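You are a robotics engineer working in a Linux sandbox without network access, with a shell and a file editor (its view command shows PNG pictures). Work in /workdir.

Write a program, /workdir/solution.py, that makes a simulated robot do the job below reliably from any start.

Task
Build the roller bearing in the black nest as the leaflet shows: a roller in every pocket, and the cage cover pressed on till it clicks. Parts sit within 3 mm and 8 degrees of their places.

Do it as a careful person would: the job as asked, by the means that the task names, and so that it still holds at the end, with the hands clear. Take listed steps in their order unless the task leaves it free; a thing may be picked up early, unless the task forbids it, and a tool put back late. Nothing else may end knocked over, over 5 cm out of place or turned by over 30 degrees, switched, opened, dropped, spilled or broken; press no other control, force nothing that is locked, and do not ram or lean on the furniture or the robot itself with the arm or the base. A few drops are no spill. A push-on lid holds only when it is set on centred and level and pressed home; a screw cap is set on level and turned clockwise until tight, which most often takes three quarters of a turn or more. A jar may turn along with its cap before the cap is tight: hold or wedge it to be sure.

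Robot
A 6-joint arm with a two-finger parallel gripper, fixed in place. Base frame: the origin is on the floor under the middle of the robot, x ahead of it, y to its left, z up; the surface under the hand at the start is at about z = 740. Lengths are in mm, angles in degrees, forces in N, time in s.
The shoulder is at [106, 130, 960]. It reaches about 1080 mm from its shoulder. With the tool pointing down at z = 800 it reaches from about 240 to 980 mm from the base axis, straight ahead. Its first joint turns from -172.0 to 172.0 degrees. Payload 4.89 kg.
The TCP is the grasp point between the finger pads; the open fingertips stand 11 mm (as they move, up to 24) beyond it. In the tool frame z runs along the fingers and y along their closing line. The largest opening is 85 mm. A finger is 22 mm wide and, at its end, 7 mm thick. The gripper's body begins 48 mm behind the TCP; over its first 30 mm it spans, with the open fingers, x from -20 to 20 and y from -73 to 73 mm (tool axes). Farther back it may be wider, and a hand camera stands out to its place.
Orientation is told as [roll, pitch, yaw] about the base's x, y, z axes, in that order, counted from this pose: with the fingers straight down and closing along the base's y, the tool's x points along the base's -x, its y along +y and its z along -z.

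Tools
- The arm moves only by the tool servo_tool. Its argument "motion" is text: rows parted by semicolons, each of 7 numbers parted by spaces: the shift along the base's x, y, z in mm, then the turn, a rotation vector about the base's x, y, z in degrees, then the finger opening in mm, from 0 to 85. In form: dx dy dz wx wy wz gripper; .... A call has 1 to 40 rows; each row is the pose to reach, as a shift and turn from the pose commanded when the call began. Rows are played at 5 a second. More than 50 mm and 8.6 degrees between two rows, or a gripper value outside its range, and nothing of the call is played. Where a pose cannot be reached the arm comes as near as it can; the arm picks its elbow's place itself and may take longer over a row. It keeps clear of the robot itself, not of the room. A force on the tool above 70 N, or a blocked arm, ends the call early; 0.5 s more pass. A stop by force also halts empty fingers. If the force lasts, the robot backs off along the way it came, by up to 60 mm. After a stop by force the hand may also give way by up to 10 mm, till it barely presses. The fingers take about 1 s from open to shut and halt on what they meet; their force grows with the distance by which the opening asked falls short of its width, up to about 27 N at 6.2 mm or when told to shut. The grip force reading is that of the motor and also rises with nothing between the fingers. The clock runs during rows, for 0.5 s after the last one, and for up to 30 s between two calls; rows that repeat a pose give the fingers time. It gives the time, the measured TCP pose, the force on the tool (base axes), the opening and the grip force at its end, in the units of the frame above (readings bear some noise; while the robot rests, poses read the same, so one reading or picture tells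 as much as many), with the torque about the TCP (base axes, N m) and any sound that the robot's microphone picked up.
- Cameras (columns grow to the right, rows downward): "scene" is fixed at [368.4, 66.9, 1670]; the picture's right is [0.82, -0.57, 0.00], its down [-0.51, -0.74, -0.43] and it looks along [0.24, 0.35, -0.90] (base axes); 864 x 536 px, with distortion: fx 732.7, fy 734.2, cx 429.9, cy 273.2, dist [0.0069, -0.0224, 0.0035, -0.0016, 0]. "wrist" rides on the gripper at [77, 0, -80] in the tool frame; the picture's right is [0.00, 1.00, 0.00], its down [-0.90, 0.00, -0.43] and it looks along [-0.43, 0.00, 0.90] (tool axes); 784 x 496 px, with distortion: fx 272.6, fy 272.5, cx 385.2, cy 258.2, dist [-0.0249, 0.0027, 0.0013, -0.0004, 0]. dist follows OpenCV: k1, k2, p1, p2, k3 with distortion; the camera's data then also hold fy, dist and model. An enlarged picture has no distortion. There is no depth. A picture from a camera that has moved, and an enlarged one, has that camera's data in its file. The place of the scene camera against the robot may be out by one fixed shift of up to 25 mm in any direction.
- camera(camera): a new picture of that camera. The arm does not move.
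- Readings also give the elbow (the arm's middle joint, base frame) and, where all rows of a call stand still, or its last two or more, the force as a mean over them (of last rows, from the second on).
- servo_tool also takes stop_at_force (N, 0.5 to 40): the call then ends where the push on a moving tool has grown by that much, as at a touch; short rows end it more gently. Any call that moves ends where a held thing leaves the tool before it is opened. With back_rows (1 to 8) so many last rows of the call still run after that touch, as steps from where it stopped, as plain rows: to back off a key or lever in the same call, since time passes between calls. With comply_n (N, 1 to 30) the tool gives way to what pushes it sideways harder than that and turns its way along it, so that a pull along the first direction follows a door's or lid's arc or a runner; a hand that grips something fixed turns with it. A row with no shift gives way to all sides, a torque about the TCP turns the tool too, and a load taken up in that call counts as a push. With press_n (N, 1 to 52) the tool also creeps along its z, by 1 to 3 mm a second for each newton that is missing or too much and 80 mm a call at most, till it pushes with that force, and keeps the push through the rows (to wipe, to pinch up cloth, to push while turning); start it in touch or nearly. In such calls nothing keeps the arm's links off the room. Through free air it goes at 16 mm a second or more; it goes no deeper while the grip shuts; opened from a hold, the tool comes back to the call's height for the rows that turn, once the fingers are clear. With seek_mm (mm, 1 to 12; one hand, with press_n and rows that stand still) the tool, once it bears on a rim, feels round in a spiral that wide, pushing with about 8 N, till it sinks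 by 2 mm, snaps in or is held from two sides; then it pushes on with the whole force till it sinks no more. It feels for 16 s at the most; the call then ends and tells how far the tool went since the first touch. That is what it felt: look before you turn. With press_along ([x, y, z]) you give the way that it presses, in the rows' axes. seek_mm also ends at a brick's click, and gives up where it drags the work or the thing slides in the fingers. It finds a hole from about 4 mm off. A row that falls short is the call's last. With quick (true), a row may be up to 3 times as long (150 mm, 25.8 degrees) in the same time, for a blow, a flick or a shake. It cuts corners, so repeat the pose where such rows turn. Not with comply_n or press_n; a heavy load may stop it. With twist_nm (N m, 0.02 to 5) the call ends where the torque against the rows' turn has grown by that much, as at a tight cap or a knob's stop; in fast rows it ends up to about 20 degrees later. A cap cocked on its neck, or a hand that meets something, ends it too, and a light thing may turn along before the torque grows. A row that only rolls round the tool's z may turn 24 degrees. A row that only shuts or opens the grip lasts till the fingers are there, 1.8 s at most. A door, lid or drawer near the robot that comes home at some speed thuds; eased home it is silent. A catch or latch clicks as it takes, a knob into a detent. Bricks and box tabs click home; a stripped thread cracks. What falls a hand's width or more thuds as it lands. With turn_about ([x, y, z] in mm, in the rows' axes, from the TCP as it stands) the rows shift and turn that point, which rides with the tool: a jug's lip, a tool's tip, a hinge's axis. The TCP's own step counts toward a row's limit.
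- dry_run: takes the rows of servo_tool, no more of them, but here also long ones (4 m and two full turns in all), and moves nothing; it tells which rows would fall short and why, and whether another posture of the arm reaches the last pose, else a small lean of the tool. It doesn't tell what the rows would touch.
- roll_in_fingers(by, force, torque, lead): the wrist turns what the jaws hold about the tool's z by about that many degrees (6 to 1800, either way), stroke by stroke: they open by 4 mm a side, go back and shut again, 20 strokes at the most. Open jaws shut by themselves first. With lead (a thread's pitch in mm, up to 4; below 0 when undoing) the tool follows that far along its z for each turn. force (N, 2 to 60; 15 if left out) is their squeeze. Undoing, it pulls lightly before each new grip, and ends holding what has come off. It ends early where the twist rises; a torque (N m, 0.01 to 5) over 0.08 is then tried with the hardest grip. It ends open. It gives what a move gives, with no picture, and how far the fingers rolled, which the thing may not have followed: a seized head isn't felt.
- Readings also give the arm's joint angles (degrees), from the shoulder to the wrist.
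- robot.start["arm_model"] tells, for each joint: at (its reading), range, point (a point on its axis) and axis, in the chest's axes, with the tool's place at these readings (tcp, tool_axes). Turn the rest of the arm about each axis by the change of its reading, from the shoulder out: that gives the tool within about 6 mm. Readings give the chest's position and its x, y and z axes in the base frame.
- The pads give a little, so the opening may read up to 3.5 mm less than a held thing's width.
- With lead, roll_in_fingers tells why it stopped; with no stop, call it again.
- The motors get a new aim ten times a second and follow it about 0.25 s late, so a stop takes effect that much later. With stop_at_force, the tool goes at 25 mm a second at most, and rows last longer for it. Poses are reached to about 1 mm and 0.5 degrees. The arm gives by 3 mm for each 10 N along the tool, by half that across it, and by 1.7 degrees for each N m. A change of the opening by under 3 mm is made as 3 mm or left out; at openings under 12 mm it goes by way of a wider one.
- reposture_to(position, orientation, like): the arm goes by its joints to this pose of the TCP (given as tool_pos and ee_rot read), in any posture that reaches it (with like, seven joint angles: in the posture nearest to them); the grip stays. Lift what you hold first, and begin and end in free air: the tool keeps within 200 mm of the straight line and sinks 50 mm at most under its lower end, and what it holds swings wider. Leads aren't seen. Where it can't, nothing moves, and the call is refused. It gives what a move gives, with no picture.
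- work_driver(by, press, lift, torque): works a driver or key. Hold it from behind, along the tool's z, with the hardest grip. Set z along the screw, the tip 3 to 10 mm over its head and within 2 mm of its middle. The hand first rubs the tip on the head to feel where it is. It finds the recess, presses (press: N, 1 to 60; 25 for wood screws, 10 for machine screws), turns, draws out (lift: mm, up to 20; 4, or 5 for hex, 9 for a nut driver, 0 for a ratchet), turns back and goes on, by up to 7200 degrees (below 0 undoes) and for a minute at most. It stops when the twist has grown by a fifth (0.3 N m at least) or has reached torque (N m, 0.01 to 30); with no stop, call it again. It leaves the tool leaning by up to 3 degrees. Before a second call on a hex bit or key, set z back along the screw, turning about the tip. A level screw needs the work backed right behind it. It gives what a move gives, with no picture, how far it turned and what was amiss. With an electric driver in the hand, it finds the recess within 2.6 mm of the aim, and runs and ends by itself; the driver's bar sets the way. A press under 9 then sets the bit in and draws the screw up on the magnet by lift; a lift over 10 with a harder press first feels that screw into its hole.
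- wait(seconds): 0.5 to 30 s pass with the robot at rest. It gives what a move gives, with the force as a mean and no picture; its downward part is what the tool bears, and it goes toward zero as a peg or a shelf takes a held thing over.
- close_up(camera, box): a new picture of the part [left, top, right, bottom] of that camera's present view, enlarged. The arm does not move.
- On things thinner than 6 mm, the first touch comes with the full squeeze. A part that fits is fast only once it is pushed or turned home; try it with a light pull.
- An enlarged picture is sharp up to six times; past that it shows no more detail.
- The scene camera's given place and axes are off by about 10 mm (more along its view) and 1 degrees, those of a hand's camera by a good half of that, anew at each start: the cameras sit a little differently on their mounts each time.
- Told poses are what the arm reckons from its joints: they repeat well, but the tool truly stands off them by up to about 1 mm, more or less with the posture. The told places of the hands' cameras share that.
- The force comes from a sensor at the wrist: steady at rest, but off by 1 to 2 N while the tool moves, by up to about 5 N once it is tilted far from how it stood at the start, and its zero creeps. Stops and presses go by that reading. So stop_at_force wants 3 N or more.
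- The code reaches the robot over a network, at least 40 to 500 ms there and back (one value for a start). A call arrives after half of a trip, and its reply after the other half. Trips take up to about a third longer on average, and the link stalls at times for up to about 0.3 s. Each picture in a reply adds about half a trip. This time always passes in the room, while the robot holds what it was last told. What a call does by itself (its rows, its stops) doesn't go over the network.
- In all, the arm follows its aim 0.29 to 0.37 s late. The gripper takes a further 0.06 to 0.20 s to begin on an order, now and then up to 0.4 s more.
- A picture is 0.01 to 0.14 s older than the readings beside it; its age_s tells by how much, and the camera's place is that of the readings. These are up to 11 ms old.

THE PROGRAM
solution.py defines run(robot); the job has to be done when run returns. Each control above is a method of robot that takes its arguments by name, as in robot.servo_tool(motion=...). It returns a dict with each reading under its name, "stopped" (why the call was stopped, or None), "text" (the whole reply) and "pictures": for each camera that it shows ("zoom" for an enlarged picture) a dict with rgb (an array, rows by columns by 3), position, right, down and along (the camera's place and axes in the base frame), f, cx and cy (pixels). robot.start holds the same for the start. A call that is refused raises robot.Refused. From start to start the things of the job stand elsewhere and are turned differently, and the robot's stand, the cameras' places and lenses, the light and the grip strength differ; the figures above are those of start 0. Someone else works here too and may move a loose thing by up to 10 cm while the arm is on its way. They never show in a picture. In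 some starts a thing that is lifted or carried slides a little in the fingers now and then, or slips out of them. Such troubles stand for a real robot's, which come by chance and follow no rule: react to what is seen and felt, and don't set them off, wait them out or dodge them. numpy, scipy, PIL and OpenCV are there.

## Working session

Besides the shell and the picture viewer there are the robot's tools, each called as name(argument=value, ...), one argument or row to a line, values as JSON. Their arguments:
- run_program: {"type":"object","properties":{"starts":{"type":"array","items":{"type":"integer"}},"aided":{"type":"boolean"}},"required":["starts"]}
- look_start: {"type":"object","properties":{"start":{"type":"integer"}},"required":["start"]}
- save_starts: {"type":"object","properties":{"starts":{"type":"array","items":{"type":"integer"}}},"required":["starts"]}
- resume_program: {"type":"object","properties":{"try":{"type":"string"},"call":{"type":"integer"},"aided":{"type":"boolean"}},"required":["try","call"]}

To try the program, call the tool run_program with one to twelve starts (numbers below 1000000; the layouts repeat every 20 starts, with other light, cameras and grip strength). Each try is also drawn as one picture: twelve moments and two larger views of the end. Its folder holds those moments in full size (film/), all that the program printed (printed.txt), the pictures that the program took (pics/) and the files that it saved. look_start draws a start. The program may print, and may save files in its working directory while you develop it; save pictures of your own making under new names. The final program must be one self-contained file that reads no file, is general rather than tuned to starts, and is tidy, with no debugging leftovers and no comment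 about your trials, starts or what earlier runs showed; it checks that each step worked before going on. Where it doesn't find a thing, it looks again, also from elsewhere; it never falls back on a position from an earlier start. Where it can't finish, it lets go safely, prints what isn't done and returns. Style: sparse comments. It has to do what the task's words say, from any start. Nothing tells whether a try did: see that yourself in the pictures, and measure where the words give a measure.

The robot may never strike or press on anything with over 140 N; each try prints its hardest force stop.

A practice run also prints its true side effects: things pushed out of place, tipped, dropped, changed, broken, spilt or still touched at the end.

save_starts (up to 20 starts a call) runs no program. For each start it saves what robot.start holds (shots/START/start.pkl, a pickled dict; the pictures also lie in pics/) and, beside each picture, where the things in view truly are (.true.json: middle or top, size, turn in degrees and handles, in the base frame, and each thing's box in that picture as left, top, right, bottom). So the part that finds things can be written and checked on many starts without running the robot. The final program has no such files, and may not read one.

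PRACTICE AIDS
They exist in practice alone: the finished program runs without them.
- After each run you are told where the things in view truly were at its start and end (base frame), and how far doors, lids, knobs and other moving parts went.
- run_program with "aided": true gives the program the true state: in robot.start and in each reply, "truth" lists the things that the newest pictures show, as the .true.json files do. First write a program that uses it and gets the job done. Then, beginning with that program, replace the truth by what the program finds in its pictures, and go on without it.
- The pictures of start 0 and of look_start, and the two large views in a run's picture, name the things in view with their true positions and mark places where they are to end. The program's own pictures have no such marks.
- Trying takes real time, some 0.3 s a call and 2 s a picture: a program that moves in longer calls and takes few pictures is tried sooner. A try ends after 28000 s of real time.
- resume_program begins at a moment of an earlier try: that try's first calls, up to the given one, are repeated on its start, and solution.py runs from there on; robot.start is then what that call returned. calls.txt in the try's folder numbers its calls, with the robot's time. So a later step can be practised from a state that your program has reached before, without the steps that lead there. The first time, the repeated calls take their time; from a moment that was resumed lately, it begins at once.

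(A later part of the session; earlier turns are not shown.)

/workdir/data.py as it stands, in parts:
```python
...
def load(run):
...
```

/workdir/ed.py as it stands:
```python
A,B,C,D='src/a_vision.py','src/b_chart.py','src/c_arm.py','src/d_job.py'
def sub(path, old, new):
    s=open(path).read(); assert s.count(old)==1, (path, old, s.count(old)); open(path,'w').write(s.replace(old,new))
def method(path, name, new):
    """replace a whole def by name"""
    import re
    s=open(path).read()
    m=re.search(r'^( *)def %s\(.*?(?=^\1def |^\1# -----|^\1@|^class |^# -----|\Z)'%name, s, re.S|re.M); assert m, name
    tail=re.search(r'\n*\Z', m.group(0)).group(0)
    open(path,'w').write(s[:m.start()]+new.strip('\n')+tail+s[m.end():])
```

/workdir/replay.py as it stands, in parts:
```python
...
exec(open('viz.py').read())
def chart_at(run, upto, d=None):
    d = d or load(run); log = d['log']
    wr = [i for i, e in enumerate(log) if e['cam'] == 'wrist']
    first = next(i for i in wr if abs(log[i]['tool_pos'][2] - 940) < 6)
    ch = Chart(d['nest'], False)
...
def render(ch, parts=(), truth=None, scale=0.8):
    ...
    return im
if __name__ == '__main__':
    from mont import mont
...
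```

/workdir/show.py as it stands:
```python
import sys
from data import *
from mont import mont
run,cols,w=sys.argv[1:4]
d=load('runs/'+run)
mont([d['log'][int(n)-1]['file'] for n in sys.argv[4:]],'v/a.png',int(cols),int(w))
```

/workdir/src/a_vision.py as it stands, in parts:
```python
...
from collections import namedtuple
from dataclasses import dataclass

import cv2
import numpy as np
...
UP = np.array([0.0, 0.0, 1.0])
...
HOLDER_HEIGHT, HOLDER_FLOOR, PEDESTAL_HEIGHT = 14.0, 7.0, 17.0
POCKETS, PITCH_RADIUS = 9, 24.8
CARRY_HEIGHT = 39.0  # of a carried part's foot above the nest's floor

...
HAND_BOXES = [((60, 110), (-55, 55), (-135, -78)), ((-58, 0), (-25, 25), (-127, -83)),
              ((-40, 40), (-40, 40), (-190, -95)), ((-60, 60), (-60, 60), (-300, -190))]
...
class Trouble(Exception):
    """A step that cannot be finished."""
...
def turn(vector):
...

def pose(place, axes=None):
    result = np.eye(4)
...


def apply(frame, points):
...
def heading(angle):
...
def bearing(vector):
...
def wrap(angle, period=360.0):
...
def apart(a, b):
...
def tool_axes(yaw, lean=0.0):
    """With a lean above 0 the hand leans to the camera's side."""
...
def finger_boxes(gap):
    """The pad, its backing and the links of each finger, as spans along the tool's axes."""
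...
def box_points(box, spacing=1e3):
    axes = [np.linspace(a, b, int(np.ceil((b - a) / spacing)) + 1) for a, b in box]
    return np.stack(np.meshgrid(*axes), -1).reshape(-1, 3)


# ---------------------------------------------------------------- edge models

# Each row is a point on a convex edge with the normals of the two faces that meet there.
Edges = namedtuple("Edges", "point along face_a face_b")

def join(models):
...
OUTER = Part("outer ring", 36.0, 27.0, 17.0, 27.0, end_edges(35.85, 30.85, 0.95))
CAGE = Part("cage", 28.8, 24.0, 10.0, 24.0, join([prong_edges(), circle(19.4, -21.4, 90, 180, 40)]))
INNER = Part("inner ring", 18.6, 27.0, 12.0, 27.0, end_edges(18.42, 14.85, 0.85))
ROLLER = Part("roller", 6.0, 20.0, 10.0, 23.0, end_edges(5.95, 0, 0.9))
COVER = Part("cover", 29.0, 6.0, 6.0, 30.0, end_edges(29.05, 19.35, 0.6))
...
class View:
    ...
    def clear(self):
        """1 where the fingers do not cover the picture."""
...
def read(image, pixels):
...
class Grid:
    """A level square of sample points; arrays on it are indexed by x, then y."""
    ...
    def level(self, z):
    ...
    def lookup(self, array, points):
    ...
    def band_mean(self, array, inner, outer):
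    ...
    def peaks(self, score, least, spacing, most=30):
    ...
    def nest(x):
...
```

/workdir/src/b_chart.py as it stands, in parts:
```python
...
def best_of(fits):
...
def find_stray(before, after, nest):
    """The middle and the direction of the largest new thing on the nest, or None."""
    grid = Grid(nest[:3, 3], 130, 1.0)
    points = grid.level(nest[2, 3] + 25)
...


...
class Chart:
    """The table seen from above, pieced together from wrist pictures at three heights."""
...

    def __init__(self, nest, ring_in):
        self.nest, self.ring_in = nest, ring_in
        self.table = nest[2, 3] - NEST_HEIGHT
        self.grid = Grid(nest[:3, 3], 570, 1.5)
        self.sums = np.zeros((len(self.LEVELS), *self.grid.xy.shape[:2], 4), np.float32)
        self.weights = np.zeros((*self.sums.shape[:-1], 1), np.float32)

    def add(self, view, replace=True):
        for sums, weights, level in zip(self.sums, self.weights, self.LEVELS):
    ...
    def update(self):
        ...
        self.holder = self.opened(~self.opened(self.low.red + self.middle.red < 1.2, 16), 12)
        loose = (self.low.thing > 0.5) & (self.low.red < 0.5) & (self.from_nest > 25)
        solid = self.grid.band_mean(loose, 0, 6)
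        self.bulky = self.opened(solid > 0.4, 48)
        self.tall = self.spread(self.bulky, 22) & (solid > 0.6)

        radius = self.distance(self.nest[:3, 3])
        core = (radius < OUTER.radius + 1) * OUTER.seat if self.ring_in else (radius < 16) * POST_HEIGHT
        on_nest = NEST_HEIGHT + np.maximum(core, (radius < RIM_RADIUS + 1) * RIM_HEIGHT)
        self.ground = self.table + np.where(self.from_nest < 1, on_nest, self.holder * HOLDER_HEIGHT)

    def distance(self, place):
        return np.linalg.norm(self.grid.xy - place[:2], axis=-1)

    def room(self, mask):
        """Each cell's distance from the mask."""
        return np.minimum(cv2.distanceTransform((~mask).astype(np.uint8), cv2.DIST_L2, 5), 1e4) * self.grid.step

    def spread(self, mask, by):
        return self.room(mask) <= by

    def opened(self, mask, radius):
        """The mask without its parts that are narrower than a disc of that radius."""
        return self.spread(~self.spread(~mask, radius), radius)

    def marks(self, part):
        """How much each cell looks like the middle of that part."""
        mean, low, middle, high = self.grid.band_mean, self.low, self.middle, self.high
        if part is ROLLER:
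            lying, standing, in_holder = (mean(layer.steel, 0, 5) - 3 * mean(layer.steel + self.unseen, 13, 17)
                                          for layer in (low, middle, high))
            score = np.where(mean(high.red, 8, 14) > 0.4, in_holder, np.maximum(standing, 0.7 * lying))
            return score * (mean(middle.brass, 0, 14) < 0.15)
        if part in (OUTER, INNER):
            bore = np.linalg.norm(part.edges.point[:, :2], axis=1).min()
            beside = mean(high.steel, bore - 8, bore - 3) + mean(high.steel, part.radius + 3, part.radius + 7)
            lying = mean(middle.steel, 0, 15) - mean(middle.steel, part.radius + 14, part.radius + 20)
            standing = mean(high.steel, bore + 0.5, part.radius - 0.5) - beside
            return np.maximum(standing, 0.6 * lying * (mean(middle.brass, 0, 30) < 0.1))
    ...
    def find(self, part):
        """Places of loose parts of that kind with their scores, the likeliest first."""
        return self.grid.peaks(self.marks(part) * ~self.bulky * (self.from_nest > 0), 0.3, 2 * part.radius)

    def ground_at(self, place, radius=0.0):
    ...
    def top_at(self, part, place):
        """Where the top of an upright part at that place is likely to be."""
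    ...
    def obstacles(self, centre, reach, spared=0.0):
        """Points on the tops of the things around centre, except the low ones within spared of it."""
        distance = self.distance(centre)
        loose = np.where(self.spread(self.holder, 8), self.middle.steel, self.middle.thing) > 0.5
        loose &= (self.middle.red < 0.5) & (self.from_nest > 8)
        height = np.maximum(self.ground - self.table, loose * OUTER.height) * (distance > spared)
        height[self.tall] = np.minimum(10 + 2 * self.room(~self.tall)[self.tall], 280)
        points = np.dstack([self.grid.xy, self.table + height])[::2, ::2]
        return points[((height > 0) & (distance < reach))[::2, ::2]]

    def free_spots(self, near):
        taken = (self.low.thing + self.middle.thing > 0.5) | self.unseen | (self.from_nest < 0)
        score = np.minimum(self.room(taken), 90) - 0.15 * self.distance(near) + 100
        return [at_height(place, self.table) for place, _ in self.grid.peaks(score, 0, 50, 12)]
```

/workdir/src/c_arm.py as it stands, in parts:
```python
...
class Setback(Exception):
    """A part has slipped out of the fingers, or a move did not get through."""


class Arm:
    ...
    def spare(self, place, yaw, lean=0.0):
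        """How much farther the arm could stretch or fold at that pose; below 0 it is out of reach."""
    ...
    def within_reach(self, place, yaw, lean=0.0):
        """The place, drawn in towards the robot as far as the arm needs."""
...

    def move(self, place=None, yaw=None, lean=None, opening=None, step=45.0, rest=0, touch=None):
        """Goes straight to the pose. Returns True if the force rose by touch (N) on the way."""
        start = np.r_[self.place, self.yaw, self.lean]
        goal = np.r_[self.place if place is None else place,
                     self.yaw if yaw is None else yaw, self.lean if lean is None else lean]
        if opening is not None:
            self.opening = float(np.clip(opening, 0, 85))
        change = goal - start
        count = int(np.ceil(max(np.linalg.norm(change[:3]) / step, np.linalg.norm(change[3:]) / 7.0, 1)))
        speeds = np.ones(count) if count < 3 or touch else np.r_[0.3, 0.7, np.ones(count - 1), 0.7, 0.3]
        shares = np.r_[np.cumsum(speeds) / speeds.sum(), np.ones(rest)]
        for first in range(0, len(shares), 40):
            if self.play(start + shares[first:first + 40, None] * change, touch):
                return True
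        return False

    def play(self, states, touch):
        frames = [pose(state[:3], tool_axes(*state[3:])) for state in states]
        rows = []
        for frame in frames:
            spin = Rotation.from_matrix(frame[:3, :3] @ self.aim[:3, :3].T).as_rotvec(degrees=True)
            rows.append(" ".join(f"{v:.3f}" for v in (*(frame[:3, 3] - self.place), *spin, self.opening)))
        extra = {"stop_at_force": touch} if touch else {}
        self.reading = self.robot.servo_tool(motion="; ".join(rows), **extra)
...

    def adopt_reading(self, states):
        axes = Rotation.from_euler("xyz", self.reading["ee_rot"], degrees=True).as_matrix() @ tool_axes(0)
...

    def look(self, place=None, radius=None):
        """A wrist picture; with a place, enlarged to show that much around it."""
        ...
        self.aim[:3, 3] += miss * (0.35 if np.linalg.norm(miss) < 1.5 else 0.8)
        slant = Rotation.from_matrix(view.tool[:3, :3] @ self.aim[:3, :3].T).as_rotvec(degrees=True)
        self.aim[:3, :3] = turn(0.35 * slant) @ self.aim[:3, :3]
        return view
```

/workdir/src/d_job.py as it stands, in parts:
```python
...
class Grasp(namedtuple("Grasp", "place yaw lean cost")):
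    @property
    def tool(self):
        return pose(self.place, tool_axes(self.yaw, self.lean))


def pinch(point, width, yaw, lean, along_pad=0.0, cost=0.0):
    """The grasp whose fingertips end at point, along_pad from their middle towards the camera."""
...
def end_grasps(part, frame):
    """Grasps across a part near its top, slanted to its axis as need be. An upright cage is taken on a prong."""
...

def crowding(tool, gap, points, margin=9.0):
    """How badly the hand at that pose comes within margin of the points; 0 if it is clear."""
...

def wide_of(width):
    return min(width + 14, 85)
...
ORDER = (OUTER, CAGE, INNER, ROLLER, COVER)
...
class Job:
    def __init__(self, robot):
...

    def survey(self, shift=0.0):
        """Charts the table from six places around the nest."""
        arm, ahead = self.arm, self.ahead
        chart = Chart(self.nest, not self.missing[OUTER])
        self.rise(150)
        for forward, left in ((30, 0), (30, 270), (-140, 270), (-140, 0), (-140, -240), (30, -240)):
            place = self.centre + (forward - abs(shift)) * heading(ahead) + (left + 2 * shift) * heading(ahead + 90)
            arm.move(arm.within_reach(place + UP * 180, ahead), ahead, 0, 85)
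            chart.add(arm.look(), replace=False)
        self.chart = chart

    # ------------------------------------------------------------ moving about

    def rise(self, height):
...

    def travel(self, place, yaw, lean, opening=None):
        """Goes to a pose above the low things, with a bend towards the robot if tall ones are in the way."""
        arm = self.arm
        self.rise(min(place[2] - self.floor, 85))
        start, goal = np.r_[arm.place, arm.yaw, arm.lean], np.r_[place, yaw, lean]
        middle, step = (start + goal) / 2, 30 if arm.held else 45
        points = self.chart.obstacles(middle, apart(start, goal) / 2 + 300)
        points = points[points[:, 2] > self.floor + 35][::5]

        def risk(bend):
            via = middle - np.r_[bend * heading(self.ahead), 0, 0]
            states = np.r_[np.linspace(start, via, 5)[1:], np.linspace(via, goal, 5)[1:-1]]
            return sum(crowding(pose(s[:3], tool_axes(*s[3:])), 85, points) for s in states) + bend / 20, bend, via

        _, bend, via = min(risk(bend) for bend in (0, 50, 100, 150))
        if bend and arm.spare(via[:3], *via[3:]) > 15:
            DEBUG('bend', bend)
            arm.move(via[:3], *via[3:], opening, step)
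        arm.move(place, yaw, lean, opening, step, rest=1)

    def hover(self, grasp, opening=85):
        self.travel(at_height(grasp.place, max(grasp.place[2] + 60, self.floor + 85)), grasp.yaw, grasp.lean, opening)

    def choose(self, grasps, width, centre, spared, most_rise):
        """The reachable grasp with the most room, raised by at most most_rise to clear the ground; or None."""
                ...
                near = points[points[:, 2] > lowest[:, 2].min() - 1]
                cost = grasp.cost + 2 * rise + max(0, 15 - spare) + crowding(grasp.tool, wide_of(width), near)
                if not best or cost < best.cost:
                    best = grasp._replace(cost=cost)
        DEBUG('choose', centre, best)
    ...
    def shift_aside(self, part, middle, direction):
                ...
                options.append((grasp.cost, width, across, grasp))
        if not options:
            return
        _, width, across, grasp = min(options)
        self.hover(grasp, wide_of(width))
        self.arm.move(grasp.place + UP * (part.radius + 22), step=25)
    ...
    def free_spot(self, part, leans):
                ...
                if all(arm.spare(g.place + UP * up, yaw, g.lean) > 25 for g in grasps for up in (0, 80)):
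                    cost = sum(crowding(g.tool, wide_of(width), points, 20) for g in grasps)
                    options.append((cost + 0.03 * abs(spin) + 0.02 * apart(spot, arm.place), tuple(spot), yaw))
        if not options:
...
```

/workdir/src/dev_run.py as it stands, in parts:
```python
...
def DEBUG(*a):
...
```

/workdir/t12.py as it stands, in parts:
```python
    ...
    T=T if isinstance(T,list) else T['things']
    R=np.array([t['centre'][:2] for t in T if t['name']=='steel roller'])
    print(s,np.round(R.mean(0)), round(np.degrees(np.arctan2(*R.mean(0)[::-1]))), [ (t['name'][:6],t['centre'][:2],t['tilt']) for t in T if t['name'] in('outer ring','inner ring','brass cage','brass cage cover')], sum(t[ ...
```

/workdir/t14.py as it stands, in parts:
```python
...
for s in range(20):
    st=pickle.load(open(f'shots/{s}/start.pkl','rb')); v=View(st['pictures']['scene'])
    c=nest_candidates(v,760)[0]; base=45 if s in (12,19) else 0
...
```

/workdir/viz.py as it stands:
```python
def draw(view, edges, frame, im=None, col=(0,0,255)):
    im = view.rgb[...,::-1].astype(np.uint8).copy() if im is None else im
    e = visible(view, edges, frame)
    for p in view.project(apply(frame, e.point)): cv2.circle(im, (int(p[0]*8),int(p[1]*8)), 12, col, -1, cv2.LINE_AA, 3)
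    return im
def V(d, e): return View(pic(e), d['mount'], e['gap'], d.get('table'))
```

```bash
cd /workdir && python3 - <<'E'
import pickle,glob,numpy as np
for r in sorted(glob.glob('runs/0*_start*')):
    try: d=pickle.load(open(r+'/log.pkl','rb'))
    except Exception: continue
    if r<'runs/007': continue
    def seq(n):
        out=[]
        for e in d['log']:
            for x in e['truth'] or []:
                if x['name']==n:
                    k=(tuple(x['centre'][:2]),x['yaw'])
                    if not out or np.hypot(*np.subtract(out[-1][0],k[0]))>4: out.append(k)
        return out
    n=seq('bearing nest')
    if not n: continue
    c=np.array(n[0][0])
    print(r[5:],n[0],'leaf',[(tuple((np.array(p)-c).astype(int).tolist()),y) for p,y in seq('leaflet')][:3],'oil',[(tuple((np.array(p)-c).astype(int).tolist()),y) for p,y in seq('oil can')][:2])
E
```

```text
007_start1 ((587.0, 360.0), -90.0) leaf [((270, 0), -91.0)] oil []
007_start25 ((687.0, 410.0), -90.0) leaf [((294, 0), -90.0)] oil []
008_start42 ((637.0, 360.0), -90.0) leaf [((294, 0), -90.0)] oil [((330, -370), -82.0)]
008_start46 ((490.0, 587.0), 0.0) leaf [((-12, 293), 0.0)] oil [((370, 330), 8.0)]
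008_start48 ((687.0, 360.0), -90.0) leaf [((258, 111), -82.0)] oil [((330, -370), -82.0)]
008_start52 ((493.0, -620.0), -135.0) leaf [((203, -205), -137.0)] oil [((-28, -495), -127.0)]
008_start55 ((490.0, 587.0), 0.0) leaf [((29, 269), 0.0)] oil []
008_start57 ((737.0, -140.0), -90.0) leaf [((276, 47), -92.0)] oil [((330, -370), -82.0)]
008_start61 ((587.0, 360.0), -90.0) leaf [((270, 0), -91.0)] oil []
008_start79 ((634.0, -337.0), -135.0) leaf [((207, -201), -135.0)] oil [((-28, -495), -127.0)]
009_start25 ((687.0, 410.0), -90.0) leaf [((294, 0), -90.0)] oil [((330, -369), -82.0)]
009_start3 ((587.0, 310.0), -90.0) leaf [((285, -39), -91.0)] oil [((330, -370), -82.0)]
009_start42 ((637.0, 360.0), -90.0) leaf [((294, 0), -90.0)] oil [((330, -370), -82.0)]
009_start46 ((490.0, 587.0), 0.0) leaf [((-12, 293), 0.0)] oil [((370, 330), 8.0)]
009_start55 ((490.0, 587.0), 0.0) leaf [((29, 269), 0.0)] oil [((370, 330), 8.0)]
009_start7 ((587.0, 260.0), -90.0) leaf [((275, 71), -90.0)] oil [((330, -370), -82.0)]
010_start1 ((587.0, 360.0), -90.0) leaf [((270, 0), -91.0)] oil []
010_start3 ((587.0, 310.0), -90.0) leaf [((285, -39), -91.0)] oil [((330, -370), -82.0)]
010_start46 ((490.0, 587.0), 0.0) leaf [((-12, 293), 0.0)] oil [((370, 330), 8.0)]
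010_start61 ((587.0, 360.0), -90.0) leaf [((270, 0), -91.0)] oil []
011_start0 ((637.0, 360.0), -90.0) leaf [((274, 5), -90.0)] oil [((330, -370), -82.0)]
011_start12 ((493.0, -620.0), -135.0) leaf [((203, -205), -137.0)] oil [((-28, -495), -127.0)]
011_start15 ((490.0, 587.0), 0.0) leaf [((29, 269), 0.0)] oil [((370, 330), 8.0)]
012_start2 ((637.0, 360.0), -90.0) leaf [((294, 0), -90.0)] oil [((330, -369), -82.0)]
012_start5 ((687.0, 410.0), -90.0) leaf [((294, 0), -90.0)] oil [((330, -369), -82.0)]
012_start8 ((687.0, 360.0), -90.0) leaf [((258, 111), -82.0)] oil [((330, -370), -82.0)]
012_start9 ((637.0, 360.0), -90.0) leaf [((295, -19), -90.0)] oil []
013_start13 ((587.0, 310.0), -90.0) leaf [((298, 10), -90.0), ((317, -9), -90.0), ((317, -16), -90.0)] oil [((330, -370), -82.0)]
013_start2 ((637.0, 360.0), -90.0) leaf [((294, 0), -90.0), ((226, 61), -113.0), ((246, 55), -108.0)] oil []
013_start5 ((687.0, 410.0), -90.0) leaf [((294, 0), -90.0)] oil []
013_start8 ((687.0, 360.0), -90.0) leaf [((258, 111), -82.0), ((265, 107), -80.0), ((202, 189), -101.0)] oil [((330, -370), -82.0), ((336, -368), -88.0)]
```

```bash
cd /workdir && python3 - <<'E'
from data import *
for r in ['012_start2','012_start5','012_start8','012_start9','013_start2','013_start5','013_start8','013_start13']:
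    d=load('runs/'+r); prev={}
    for i,e in enumerate(d['log']):
        for x in e['truth'] or []:
            if x['name'] in('inner ring','outer ring','brass cage') and e['cam']=='wrist':
                k=(round(x['centre'][0]/15),round(x['centre'][1]/15)) if 60<x['tilt']<120 else None
                if k and prev.get(x['name'])!=k: print(r,i+1,x['name'],x['centre'],x['tilt'],x['yaw'],'nest',d['nest'][:2,3].round())
                prev[x['name']]=k
E
python3 show.py 013_start2 2 784 49 53
```

```text
012_start5 58 inner ring [659.0, 538.0, 758.0] 90 40.0 nest [686. 411.]
012_start8 37 brass cage [650.0, 452.0, 769.0] 90 3.0 nest [687. 359.]
```

View /workdir/v/a.png

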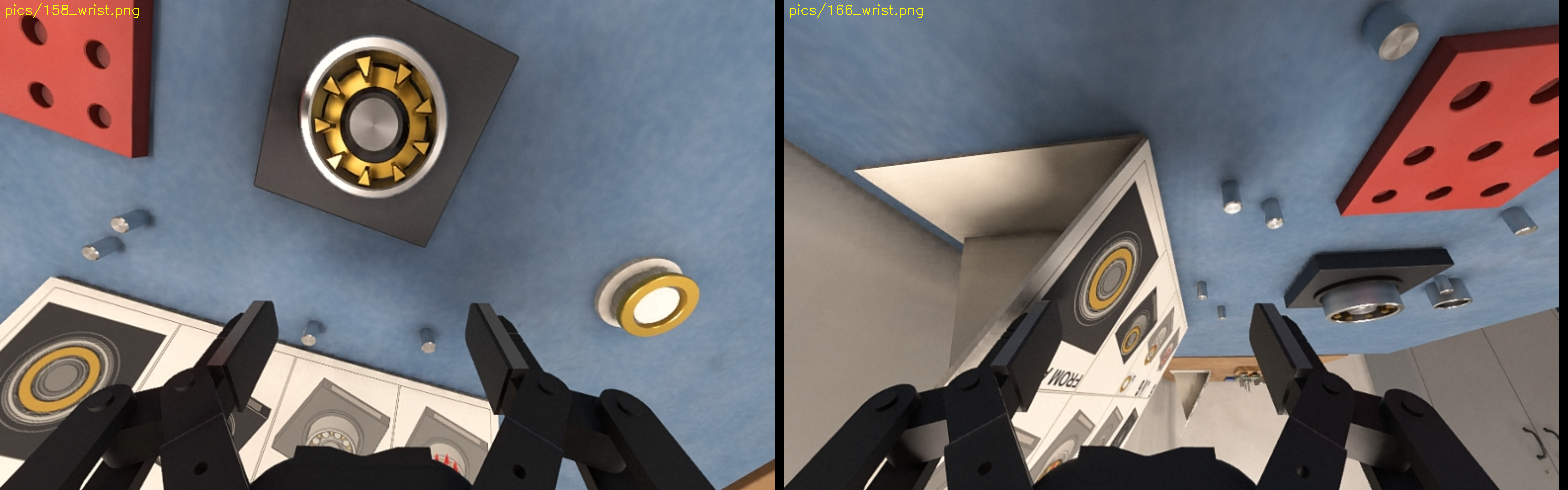

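```bash
cd /workdir && tail -22 runs/013_start5/debug.txt | cut -c1-170; tail -5 runs/013_start5/calls.txt | cut -c1-420
```

```text
    ~~~~~~~~~~^^^^^^^
  File "solution.py", line 982, in hover
    self.travel(at_height(grasp.place, max(grasp.place[2] + 60, self.floor + 85)), grasp.yaw, grasp.lean, opening)
    ~~~~~~~~~~~^^^^^^^^^^^^^^^^^^^^^^^^^^^^^^^^^^^^^^^^^^^^^^^^^^^^^^^^^^^^^^^^^^^^^^^^^^^^^^^^^^^^^^^^^^^^^^^^^^^
  File "solution.py", line 979, in travel
    arm.move(place, yaw, lean, opening, step, rest=1)
    ~~~~~~~~^^^^^^^^^^^^^^^^^^^^^^^^^^^^^^^^^^^^^^^^^
  File "solution.py", line 741, in move
    if self.play(start + shares[first:first + 40, None] * change, touch):
       ~~~~~~~~~^^^^^^^^^^^^^^^^^^^^^^^^^^^^^^^^^^^^^^^^^^^^^^^^^^^^^^^^
  File "solution.py", line 752, in play
    self.reading = self.robot.servo_tool(motion="; ".join(rows), **extra)
                   ~~~~~~~~~~~~~~~~~~~~~^^^^^^^^^^^^^^^^^^^^^^^^^^^^^^^^^
  File "solution.py", line 1390, in call
    r = f(**kw); s.n += 1
           ~~~~~~~~~~~~^^
Refused: row 1 steps farther than a row can; nothing moved

79 146.8 s servo_tool
80 147.8 s servo_tool
81 150.9 s servo_tool
82 151.1 s camera
83 151.4 s close_up
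```

```bash
cd /workdir && grep -v -E "^  |Traceback" runs/013_start5/debug.txt | tail -9 | cut -c1-170; python3 - <<'E'
from data import *
d=load('runs/013_start5')
for e in d['log'][-6:]: print(e['n'],e['tool_pos'],e['ee_rot'])
E
```

```text
76/p31 t=141 gap 57.30
79/p31 t=147 INDUCED DROP cage 82.29
79/p31 t=147 SETBACK induced [723.6 441.2 833.4]
82/p32 t=151 nest check [-0.3 0.1 0.0] 0.16 0.58
83/p33 t=151 seated cage [-2.7 0.8 5.7] 0.20
83/p33 t=151 state cage 1 ([789.0 408.5 785.0] 103.07)
83/p33 t=151 choose [862.8 399.7 764.0] ([862.8 399.7 773.7] 10.00 0 47.30)
Refused: row 1 steps farther than a row can; nothing moved

68 [757.4, 440.2, 844.2] [0.0, 0.3, 22.8]
70 [818.0, 524.8, 845.0] [0.0, -5.8, 49.8]
71 [818.0, 524.8, 845.0] [0.0, -5.8, 49.8]
74 [819.4, 524.7, 799.0] [0.2, -5.8, 21.7]
82 [757.2, 440.4, 844.9] [15.8, -42.2, -0.1]
83 [757.2, 440.4, 844.9] [15.8, -42.2, -0.1]
```

```bash
cd /workdir && cp -r src src_before14 && cat > e1.py <<'E'
from ed import *
sub(A, '''POCKETS, PITCH_RADIUS = 9, 24.8
''', '''LEAFLET_HALF, LEAFLET_HEIGHT, LEAFLET_SLOPE = 210.0, 265.0, 1.73
POCKETS, PITCH_RADIUS = 9, 24.8
''')
sub(A, '''def pose(place, axes=None):''', '''def turn_between(start, end):
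    """The rotation vector from one set of axes or pose to another."""
    return Rotation.from_matrix(end[:3, :3] @ start[:3, :3].T).as_rotvec(degrees=True)


def pose(place, axes=None):''')
sub(A, '''    return np.stack(np.meshgrid(*axes), -1).reshape(-1, 3)
''', '''    return np.stack(np.meshgrid(*axes), -1).reshape(-1, 3)


@lru_cache
def hand_points(gap):
    return np.vstack([box_points(box, 25) for box in finger_boxes(gap) + HAND_BOXES])
''')
sub(A, 'from dataclasses import dataclass\n', 'from dataclasses import dataclass\nfrom functools import lru_cache\n')

sub(B, '''    def __init__(self, nest, ring_in):
        self.nest, self.ring_in = nest, ring_in
''', '''    def __init__(self, nest, ahead, ring_in):
        self.nest, self.ahead, self.ring_in = nest, ahead, ring_in
''')
sub(B, '''        self.weights = np.zeros((*self.sums.shape[:-1], 1), np.float32)
''', '''        self.weights = np.zeros((*self.sums.shape[:-1], 1), np.float32)
        self.update()
''')
sub(B, '''        loose = (self.low.thing > 0.5) & (self.low.red < 0.5) & (self.from_nest > 25)
        solid = self.grid.band_mean(loose, 0, 6)
        self.bulky = self.opened(solid > 0.4, 48)
        self.tall = self.spread(self.bulky, 22) & (solid > 0.6)

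''', '''
''')
sub(B, '''self.holder * HOLDER_HEIGHT)

''', '''self.holder * HOLDER_HEIGHT)

        # The skyline is the height of the tall things; away from them it falls far below the table.
        back, left, _ = np.moveaxis(apply(np.linalg.inv(self.find_leaflet()), self.grid.level(0)), -1, 0)
        beside = np.maximum(np.abs(left) - LEAFLET_HALF - 10, 0)
        leaflet = np.minimum(LEAFLET_SLOPE * back, LEAFLET_HEIGHT) + 8 - 5 * beside
        other = self.opened((self.low.thing - self.low.steel - self.low.brass > 0.5) & (back > 20) & (beside > 30), 20)
        self.skyline = self.table + np.maximum(leaflet, LEAFLET_HEIGHT - 15 * np.maximum(self.room(other) - 10, 0))

    def find_leaflet(self):
        """The pose of the middle of the leaflet's foot, with x pointing back."""
        covered = (2 * np.minimum(self.low.thing, 1) - 1) * ~self.unseen
        back, left = np.meshgrid(np.arange(80, 340, 2.0), np.arange(-440, 441, 8.0), indexing="ij")
        unusual = 0.0005 * np.hypot(back - 190, left)
        options = []
        for spin in range(-35, 36):
            frame = pose(self.nest[:3, 3], turn(UP * (self.ahead + spin)))
            look = self.grid.lookup(covered, apply(frame, np.dstack([back, left, 0 * back])))
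            strip = ndimage.uniform_filter1d(look, int(LEAFLET_HALF / 4) + 1, axis=1, mode="constant")
            score = ndimage.correlate1d(strip, np.repeat([-0.1, 0.1], 10), axis=0) - unusual - 0.001 * abs(spin)
            cell = np.unravel_index(score.argmax(), score.shape)
            options.append((frame @ pose((back[cell] - 1, left[cell], 0)), score[cell]))
        return best_of(options)[0]

''')
sub(B, '''            lying = mean(middle.steel, 0, 15) - mean(middle.steel, part.radius + 14, part.radius + 20)
''', '''            lying = mean(middle.steel, 0, 15) - 1.5 * mean(middle.steel + self.unseen, part.radius + 14, part.radius + 20)
''')
sub(B, '''        return self.grid.peaks(self.marks(part) * ~self.bulky * (self.from_nest > 0), 0.3, 2 * part.radius)
''', '''        free = (self.skyline < self.table - part.radius) & (self.from_nest > 0)
        return self.grid.peaks(self.marks(part) * free, 0.3, 2 * part.radius)
''')
sub(B, '''        """Points on the tops of the things around centre, except the low ones within spared of it."""''',
 '''        """Points on the tops of the low things around centre, except those within spared of it."""''')
sub(B, '''        loose &= (self.middle.red < 0.5) & (self.from_nest > 8)
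''', '''        loose &= (self.middle.red < 0.5) & (self.from_nest > 8) & (self.skyline < self.table + OUTER.height)
''')
sub(B, '''        height[self.tall] = np.minimum(10 + 2 * self.room(~self.tall)[self.tall], 280)
''', '')
sub(B, '''    def free_spots(self, near):
        taken = (self.low.thing + self.middle.thing > 0.5) | self.unseen | (self.from_nest < 0)
''', '''    def headroom(self, tool, gap):
        """The least height of the hand at that pose above the tall things."""
        points = apply(tool, hand_points(round(gap)))
        return float((points[:, 2] - self.grid.lookup(self.skyline, points)).min())

    def crowding(self, tool, gap, points, margin=9.0):
        """How badly the hand comes near the tall things or within margin of the points; 0 if it is clear."""
        headroom = self.headroom(tool, gap)
        if headroom < 0:
            return np.inf
        local = apply(np.linalg.inv(tool), points)
        distance = np.full(len(points), margin)
        for box in finger_boxes(gap) + HAND_BOXES:
            low, high = np.transpose(box)
            distance = np.minimum(distance, np.linalg.norm(local - np.clip(local, low, high), axis=1))
        return float(np.linalg.norm(margin - distance)) + max(0.0, 3 * margin - headroom)

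    def free_spots(self, near):
        taken = (self.low.thing + self.middle.thing > 0.5) | self.unseen | (self.from_nest < 0) | (self.skyline > self.table)
''')
sub(B, '''    grid = Grid(nest[:3, 3], 130, 1.0)''', '''    grid = Grid(nest[:3, 3], 120, 1.0)''')

method(C, 'move', '''
    def move(self, place=None, yaw=None, lean=None, opening=None, step=45.0, rest=0, touch=None):
        """Goes straight to the pose. Returns True if the force rose by touch (N) on the way."""
        goal = np.r_[self.place if place is None else place,
                     self.yaw if yaw is None else yaw, self.lean if lean is None else lean]
        if opening is not None:
            self.opening = float(np.clip(opening, 0, 85))
        for _ in range(10):
            start = self.state
            change = goal - start
            slant = turn_between(tool_axes(self.yaw, self.lean), self.aim)
            count = int(max(np.linalg.norm(change[:3]) / step, (np.linalg.norm(change[3:]) + np.linalg.norm(slant)) / 7)) + 1
            speeds = np.ones(count) if count < 3 or touch else np.r_[0.3, 0.7, np.ones(count - 1), 0.7, 0.3]
            shares = np.r_[np.cumsum(speeds) / speeds.sum(), np.ones(rest)][:, None]
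            stopped = self.play(start + shares[:40] * change, (1 - shares[:40]) * slant, touch)
            if stopped and "left the tool" not in stopped:
                if touch:
                    return True
                raise Blocked(f"the arm did not get through ({stopped})")
            if not stopped and len(shares) <= 40:
                break
        return False
''')
method(C, 'play', '''
    def play(self, states, slants, touch):
        """Plays one call's rows. Returns why they were stopped, or None."""
        frames = [pose(state[:3], turn(slant) @ tool_axes(*state[3:])) for state, slant in zip(states, slants)]
        rows = (np.r_[frame[:3, 3] - self.place, turn_between(self.aim, frame), self.opening] for frame in frames)
        motion = "; ".join(" ".join(f"{value:.3f}" for value in row) for row in rows)
        self.reading = self.robot.servo_tool(motion=motion, **({"stop_at_force": touch} if touch else {}))
        self.heard += str(self.reading.get("heard") or "")
        stopped = self.reading["stopped"]
        axes = Rotation.from_euler("xyz", self.reading["ee_rot"], degrees=True).as_matrix() @ tool_axes(0)
        measured = pose(self.reading["tool_pos"], axes)
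        short = apart(measured[:3, 3], states[-1]) > 6 or np.linalg.norm(turn_between(measured, frames[-1])) > 4
        if stopped or short:
            yaw = max(states, key=lambda state: np.trace(tool_axes(*state[3:]).T @ axes))[3]
            self.aim, self.yaw = measured, yaw + wrap(bearing(axes[:, 1]) - 90 - yaw)
            self.lean = float(np.degrees(np.arcsin(-axes[2, 0])))
        else:
            self.aim, (self.yaw, self.lean) = frames[-1], states[-1][3:]
        if self.held and (self.gap < self.held - 3.5 or "left the tool" in str(stopped)):
            self.held = None
            raise Setback("the part slipped out")
        if short and not stopped:
            raise Setback("a pose was out of reach")
        return stopped
''')
s=open(C).read()
a=s.index('    def adopt_reading'); b=s.index('    def look(')
open(C,'w').write(s[:a]+s[b:])
sub(C, '''    """A part has slipped out of the fingers, or a move did not get through."""
''', '''    """A step went wrong in a way that may be made up for."""


class Blocked(Setback):
    """The arm has run into something."""
''')
sub(C, '''    @property
    def gap(self):''', '''    @property
    def state(self):
        return np.r_[self.place, self.yaw, self.lean]

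    @property
    def gap(self):''')
sub(C, '''        slant = Rotation.from_matrix(view.tool[:3, :3] @ self.aim[:3, :3].T).as_rotvec(degrees=True)
        self.aim[:3, :3] = turn(0.35 * slant) @ self.aim[:3, :3]
''', '''        self.aim[:3, :3] = turn(0.35 * turn_between(self.aim, view.tool)) @ self.aim[:3, :3]
''')

s=open(D).read()
a=s.index('def crowding('); b=s.index('def wide_of(')
open(D,'w').write(s[:a]+s[b:])
method(D, 'survey', '''
    def survey(self, shift=0.0):
        """Charts the table afresh from six places around the nest."""
        arm, ahead = self.arm, self.ahead
        chart = Chart(self.nest, ahead, not self.missing[OUTER])
        self.chart = self.chart or chart
        self.rise(150)
        for forward, left in ((30, 0), (30, 270), (-140, 270), (-140, 0), (-140, -240), (30, -240)):
            place = self.centre + (forward - abs(shift)) * heading(ahead) + (left + 2 * shift) * heading(ahead + 90)
            self.travel(arm.within_reach(place + UP * 180, ahead), ahead, 0, 85)
            chart.add(arm.look(), replace=False)
        self.chart = chart
''')
method(D, 'travel', '''
    def travel(self, place, yaw, lean, opening=None):
        """Goes to a pose above the low things, with a bend towards the robot if tall ones are in the way."""
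        arm = self.arm
        self.rise(min(place[2] - self.floor, 85))
        start, goal = arm.state, np.r_[place, yaw, lean]
        gap, step = max(arm.gap, opening or 0), 30 if arm.held else 45
        routes = []
        for bend, lift in ((0, 0), (50, 0), (100, 0), (150, 50), (220, 120)):
            via = (start + goal) / 2 + np.r_[lift * UP - bend * heading(self.ahead), 0, 0]
            states = np.r_[np.linspace(start, via, 9)[1:], np.linspace(via, goal, 9)[1:-1]]
            headroom = min(self.chart.headroom(pose(s[:3], tool_axes(*s[3:])), gap) for s in states)
            if headroom > 0 and min(arm.spare(s[:3], *s[3:]) for s in states) > 0:
                routes.append((bend / 5 - min(headroom, 40), bend, via))
        if not routes:
            raise Setback("there is no free way")
        _, bend, via = min(routes)
        if bend:
            DEBUG('bend', bend)
            arm.move(via[:3], *via[3:], opening, step)
        arm.move(place, yaw, lean, opening, step, rest=1)
''')
sub(D, '''max(0, 15 - spare) + crowding(grasp.tool, wide_of(width), near)
                if not best or cost < best.cost:
''', '''max(0, 15 - spare) + chart.crowding(grasp.tool, wide_of(width), near)
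                if cost < (best.cost if best else np.inf):
''')
sub(D, '''                    cost = sum(crowding(g.tool, wide_of(width), points, 20) for g in grasps)
''', '''                    cost = sum(self.chart.crowding(g.tool, wide_of(width), points, 20) for g in grasps)
''')
sub(D, '''        if not options:
            raise Trouble("there is no free spot on the table")
        cost, spot, yaw = min(options)
''', '''        cost, spot, yaw = min(options, default=(np.inf, None, None))
        if cost == np.inf:
            raise Trouble("there is no free spot on the table")
''')
E
python3 e1.py && sed -i 's/Chart(d\[.nest.\], False)/Chart(d["nest"], ahead_of(d), False)/; s/im\[ch.bulky\] = .*/im[ch.skyline > ch.table] = im[ch.skyline > ch.table] * 0.6 + (0, 60, 0)/; /ch.tall/d' replay.py && python3 - <<'E'
s=open('/workdir/replay.py').read()
s=s.replace("def chart_at","def ahead_of(d):\n    return next(e['ee_rot'][2] for e in d['log'] if abs(e['tool_pos'][2] - 940) < 6)\ndef chart_at",1)
open('/workdir/replay.py','w').write(s)
E
time python3 replay.py 013_start2:50 013_start8:30 012_start5:60 012_start8:39
```

```text
real	0m32.943s
user	0m33.305s
sys	0m0.752s
```

View /workdir/v/a.png

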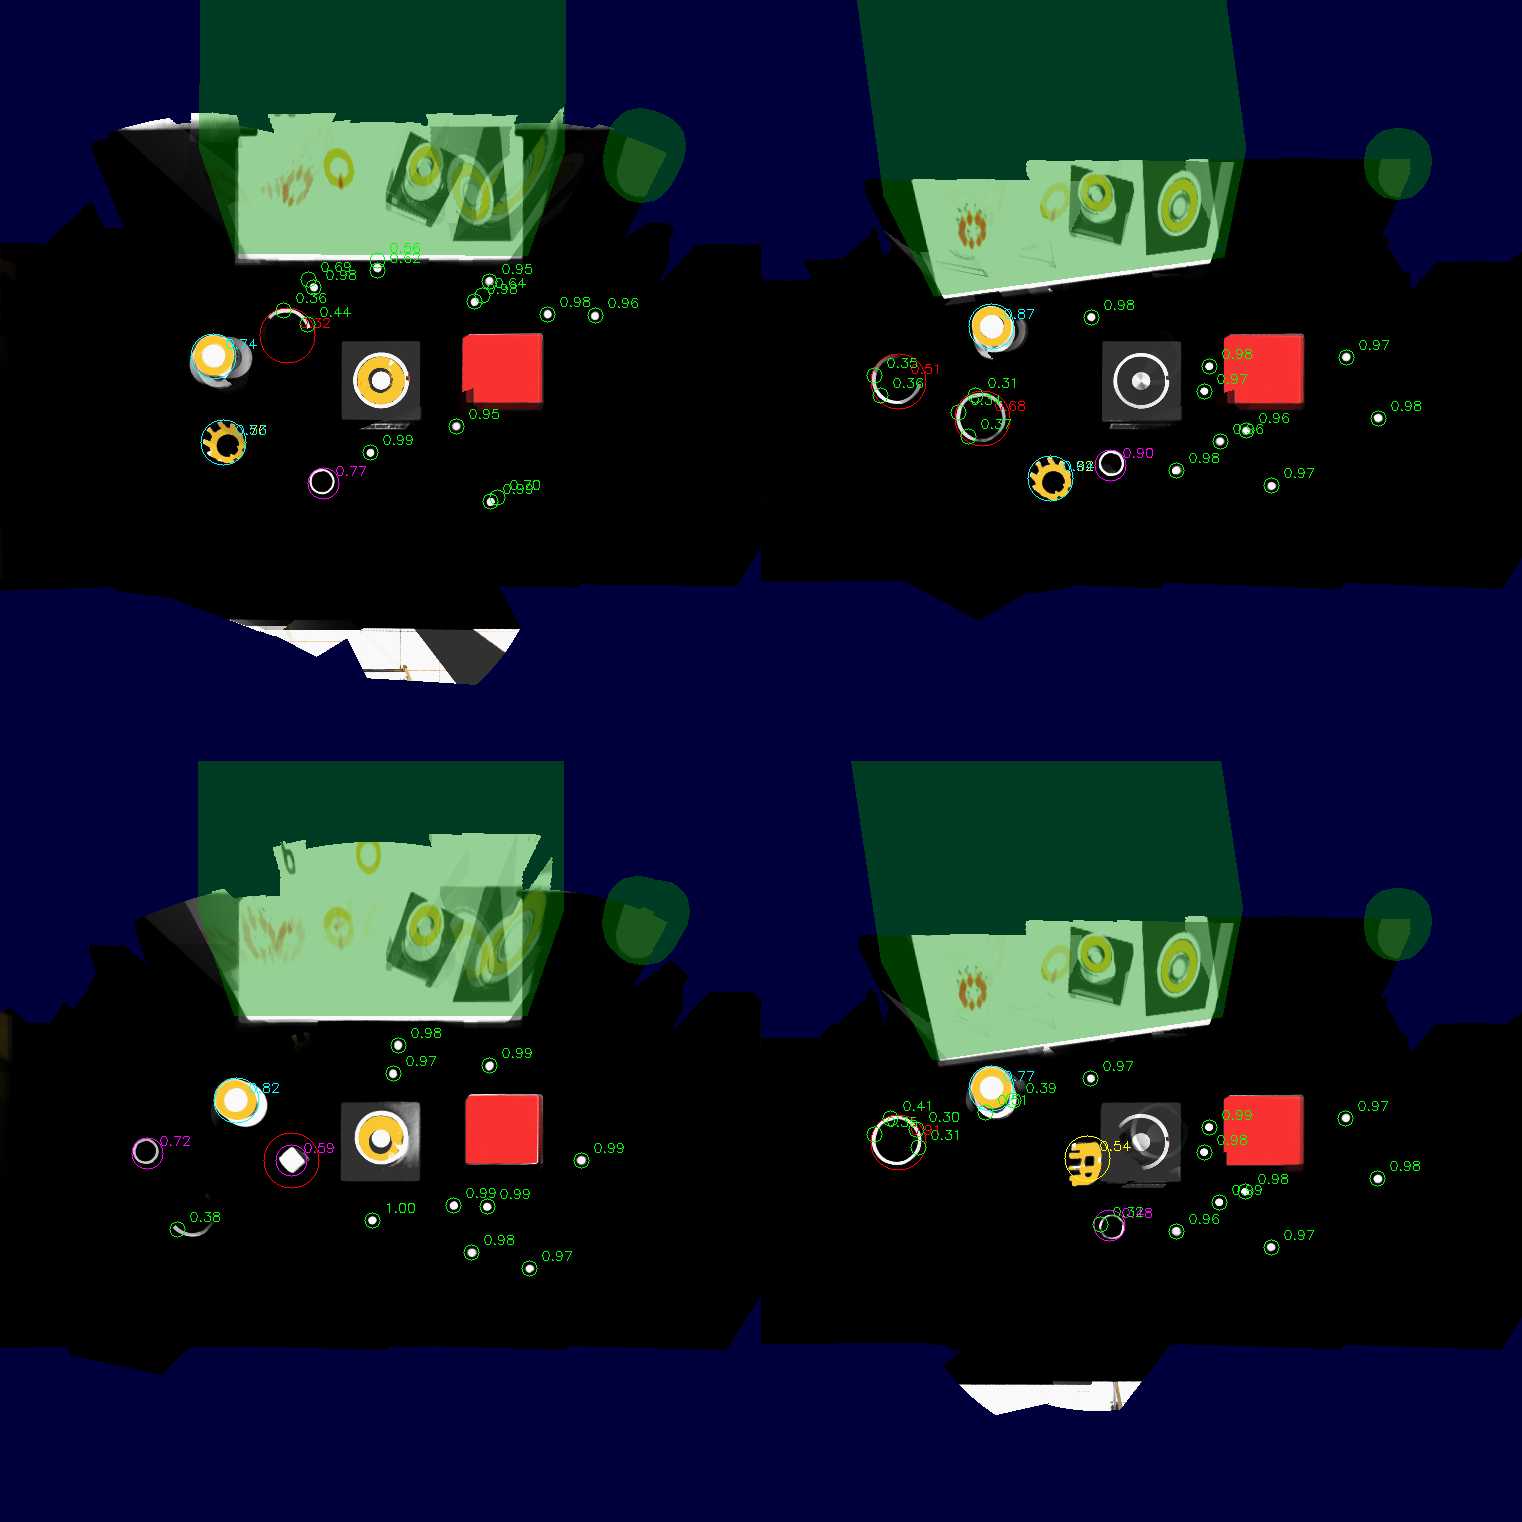

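```bash
cd /workdir && cat > t18.py <<'E'
import sys,time,pickle,types
exec(open('replay.py').read().split("if __name__")[0]); exec(open('src/c_arm.py').read()); exec(open('src/d_job.py').read())
def DEBUG(*a): pass
seen=set()
NAMES={'outer ring':OUTER,'brass cage':CAGE,'inner ring':INNER,'steel roller':ROLLER,'brass cage cover':COVER}
for r in sorted(glob.glob('runs/0*_start*'))[::-1]:
    if r<'runs/007': continue
    s=int(r.split('start')[1])%20
    if s in seen or s%2!=int(sys.argv[1]): continue
    seen.add(s)
    d=load(r); log=d['log']
    first=next(i for i,e in enumerate(log) if abs(e['tool_pos'][2]-940)<6)
    t=time.time(); d,ch=chart_at(r,first+6,d); t=(time.time()-t)/7
    L=ch.find_leaflet()
    tr=[x for e in log[first:first+6] for x in e['truth'] or [] if x['name']=='leaflet'][-1]
    foot=np.array(tr['centre'][:2])-96.5*heading(tr['yaw']+90)[:2]
    job=Job(types.SimpleNamespace(start=pickle.load(open(f'shots/{s}/start.pkl','rb')))); job.chart=ch; job.nest=d['nest']
    out=[]
    for part in ORDER:
        for p,sc in ch.find(part)[:9 if part is ROLLER else 1]:
            top=ch.top_at(part,p)
            g=job.choose(end_grasps(part,pose(top)),2*part.radius,top,part.radius+(10 if part is COVER else 5),part.depth-2.5)
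            if g is None: out.append(f'{part.name} NONE {sc:.2f}')
            elif g.cost>5 or sc<0.7: out.append(f'{part.name} s{sc:.2f} c{g.cost:.0f} l{g.lean} h{ch.headroom(g.tool,wide_of(2*part.radius)):.0f}')
    print(r[5:],'%.2fs'%t,'leaf err',((L[:2,3]-foot)@L[:2,:2]).round(),round(wrap(bearing(L[:3,0])-tr['yaw']-90),1),out,flush=True)
E
(python3 t18.py 0 > /tmp/a.txt & python3 t18.py 1 > /tmp/b.txt; wait); cat /tmp/a.txt /tmp/b.txt
```

```text
013_start8 0.40s leaf err [-3. -3.] -0.3 ['outer ring s0.93 c6 l15 h214', 'cage s0.75 c8 l0 h440']
013_start2 0.38s leaf err [-5. -1.] -0.4 ['cage s0.81 c5 l12 h444', 'roller s0.67 c10 l-6 h34']
011_start12 0.38s leaf err [-4. -1.] -0.1 ['cage s0.90 c27 l0 h2058']
011_start0 0.36s leaf err [-4.  2.] 0.0 ['roller s0.79 c12 l-3 h28']
010_start46 0.37s leaf err [-6. -3.] 0.6 ['cage s0.61 c14 l9 h89', 'roller s0.98 c9 l21 h298', 'roller s0.95 c8 l21 h90']
013_start5 0.42s leaf err [-5.  1.] 0.3 ['cage s0.67 c3 l6 h62', 'inner ring s0.93 c7 l18 h529']
013_start13 0.40s leaf err [-4. -3.] -0.1 []
012_start9 0.37s leaf err [-3.  3.] 0.3 ['cage s0.70 c0 l0 h72', 'roller s0.55 c0 l0 h484']
011_start15 0.37s leaf err [-2. -2.] 0.0 ['roller s0.86 c10 l18 h42', 'cover s0.87 c13 l0 h72']
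010_start61 0.36s leaf err [-5. -1.] 1.1 ['roller s0.66 c1 l0 h367']
010_start3 0.35s leaf err [-5.  2.] 0.1 ['cage s0.73 c25 l0 h100', 'roller s0.59 c7 l-3 h44']
009_start7 0.36s leaf err [-3.  1.] -0.1 ['cage s0.71 c28 l0 h76']
008_start79 0.36s leaf err [-4. -4.] -0.1 ['cover s0.83 c7 l0 h60']
008_start57 0.35s leaf err [-3.  0.] 0.2 ['cage s0.36 c0 l0 h525', 'roller s0.93 c6 l15 h337']
```

```bash
cd /workdir && python3 - <<'E'
exec(open('replay.py').read().split("if __name__")[0])
ims=[]
for r in ['011_start12','010_start3','008_start57','012_start9']:
    d=load('runs/'+r); log=d['log']
    first=next(i for i,e in enumerate(log) if abs(e['tool_pos'][2]-940)<6)
    d,ch=chart_at('runs/'+r,first+6,d)
    im=render(ch,(CAGE,ROLLER)); ims.append(im[130:630,60:700])
    print(r,first)
cv2.imwrite('v/a.png', np.vstack([np.hstack(ims[i:i + 2]) for i in range(0, len(ims), 2)]))
E
```

```text
011_start12 7
010_start3 7
008_start57 8
012_start9 7
```

View /workdir/v/a.png

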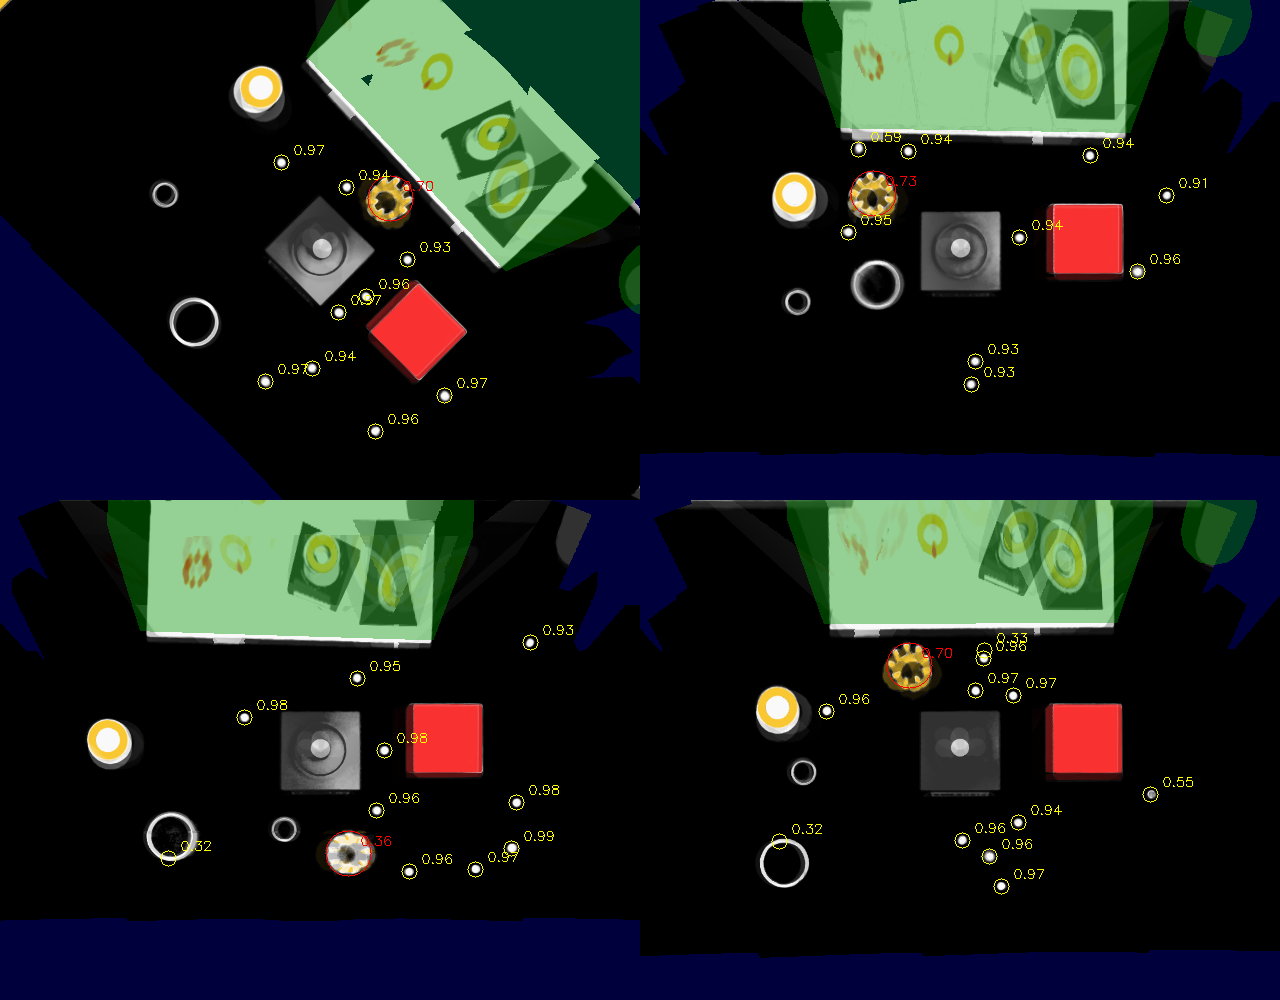

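```bash
cd /workdir && python3 show.py 008_start57 2 700 12 13; grep -n -m12 "cage" runs/008_start57/debug.txt | cut -c1-150
```

```text
grep: runs/008_start57/debug.txt: No such file or directory
```

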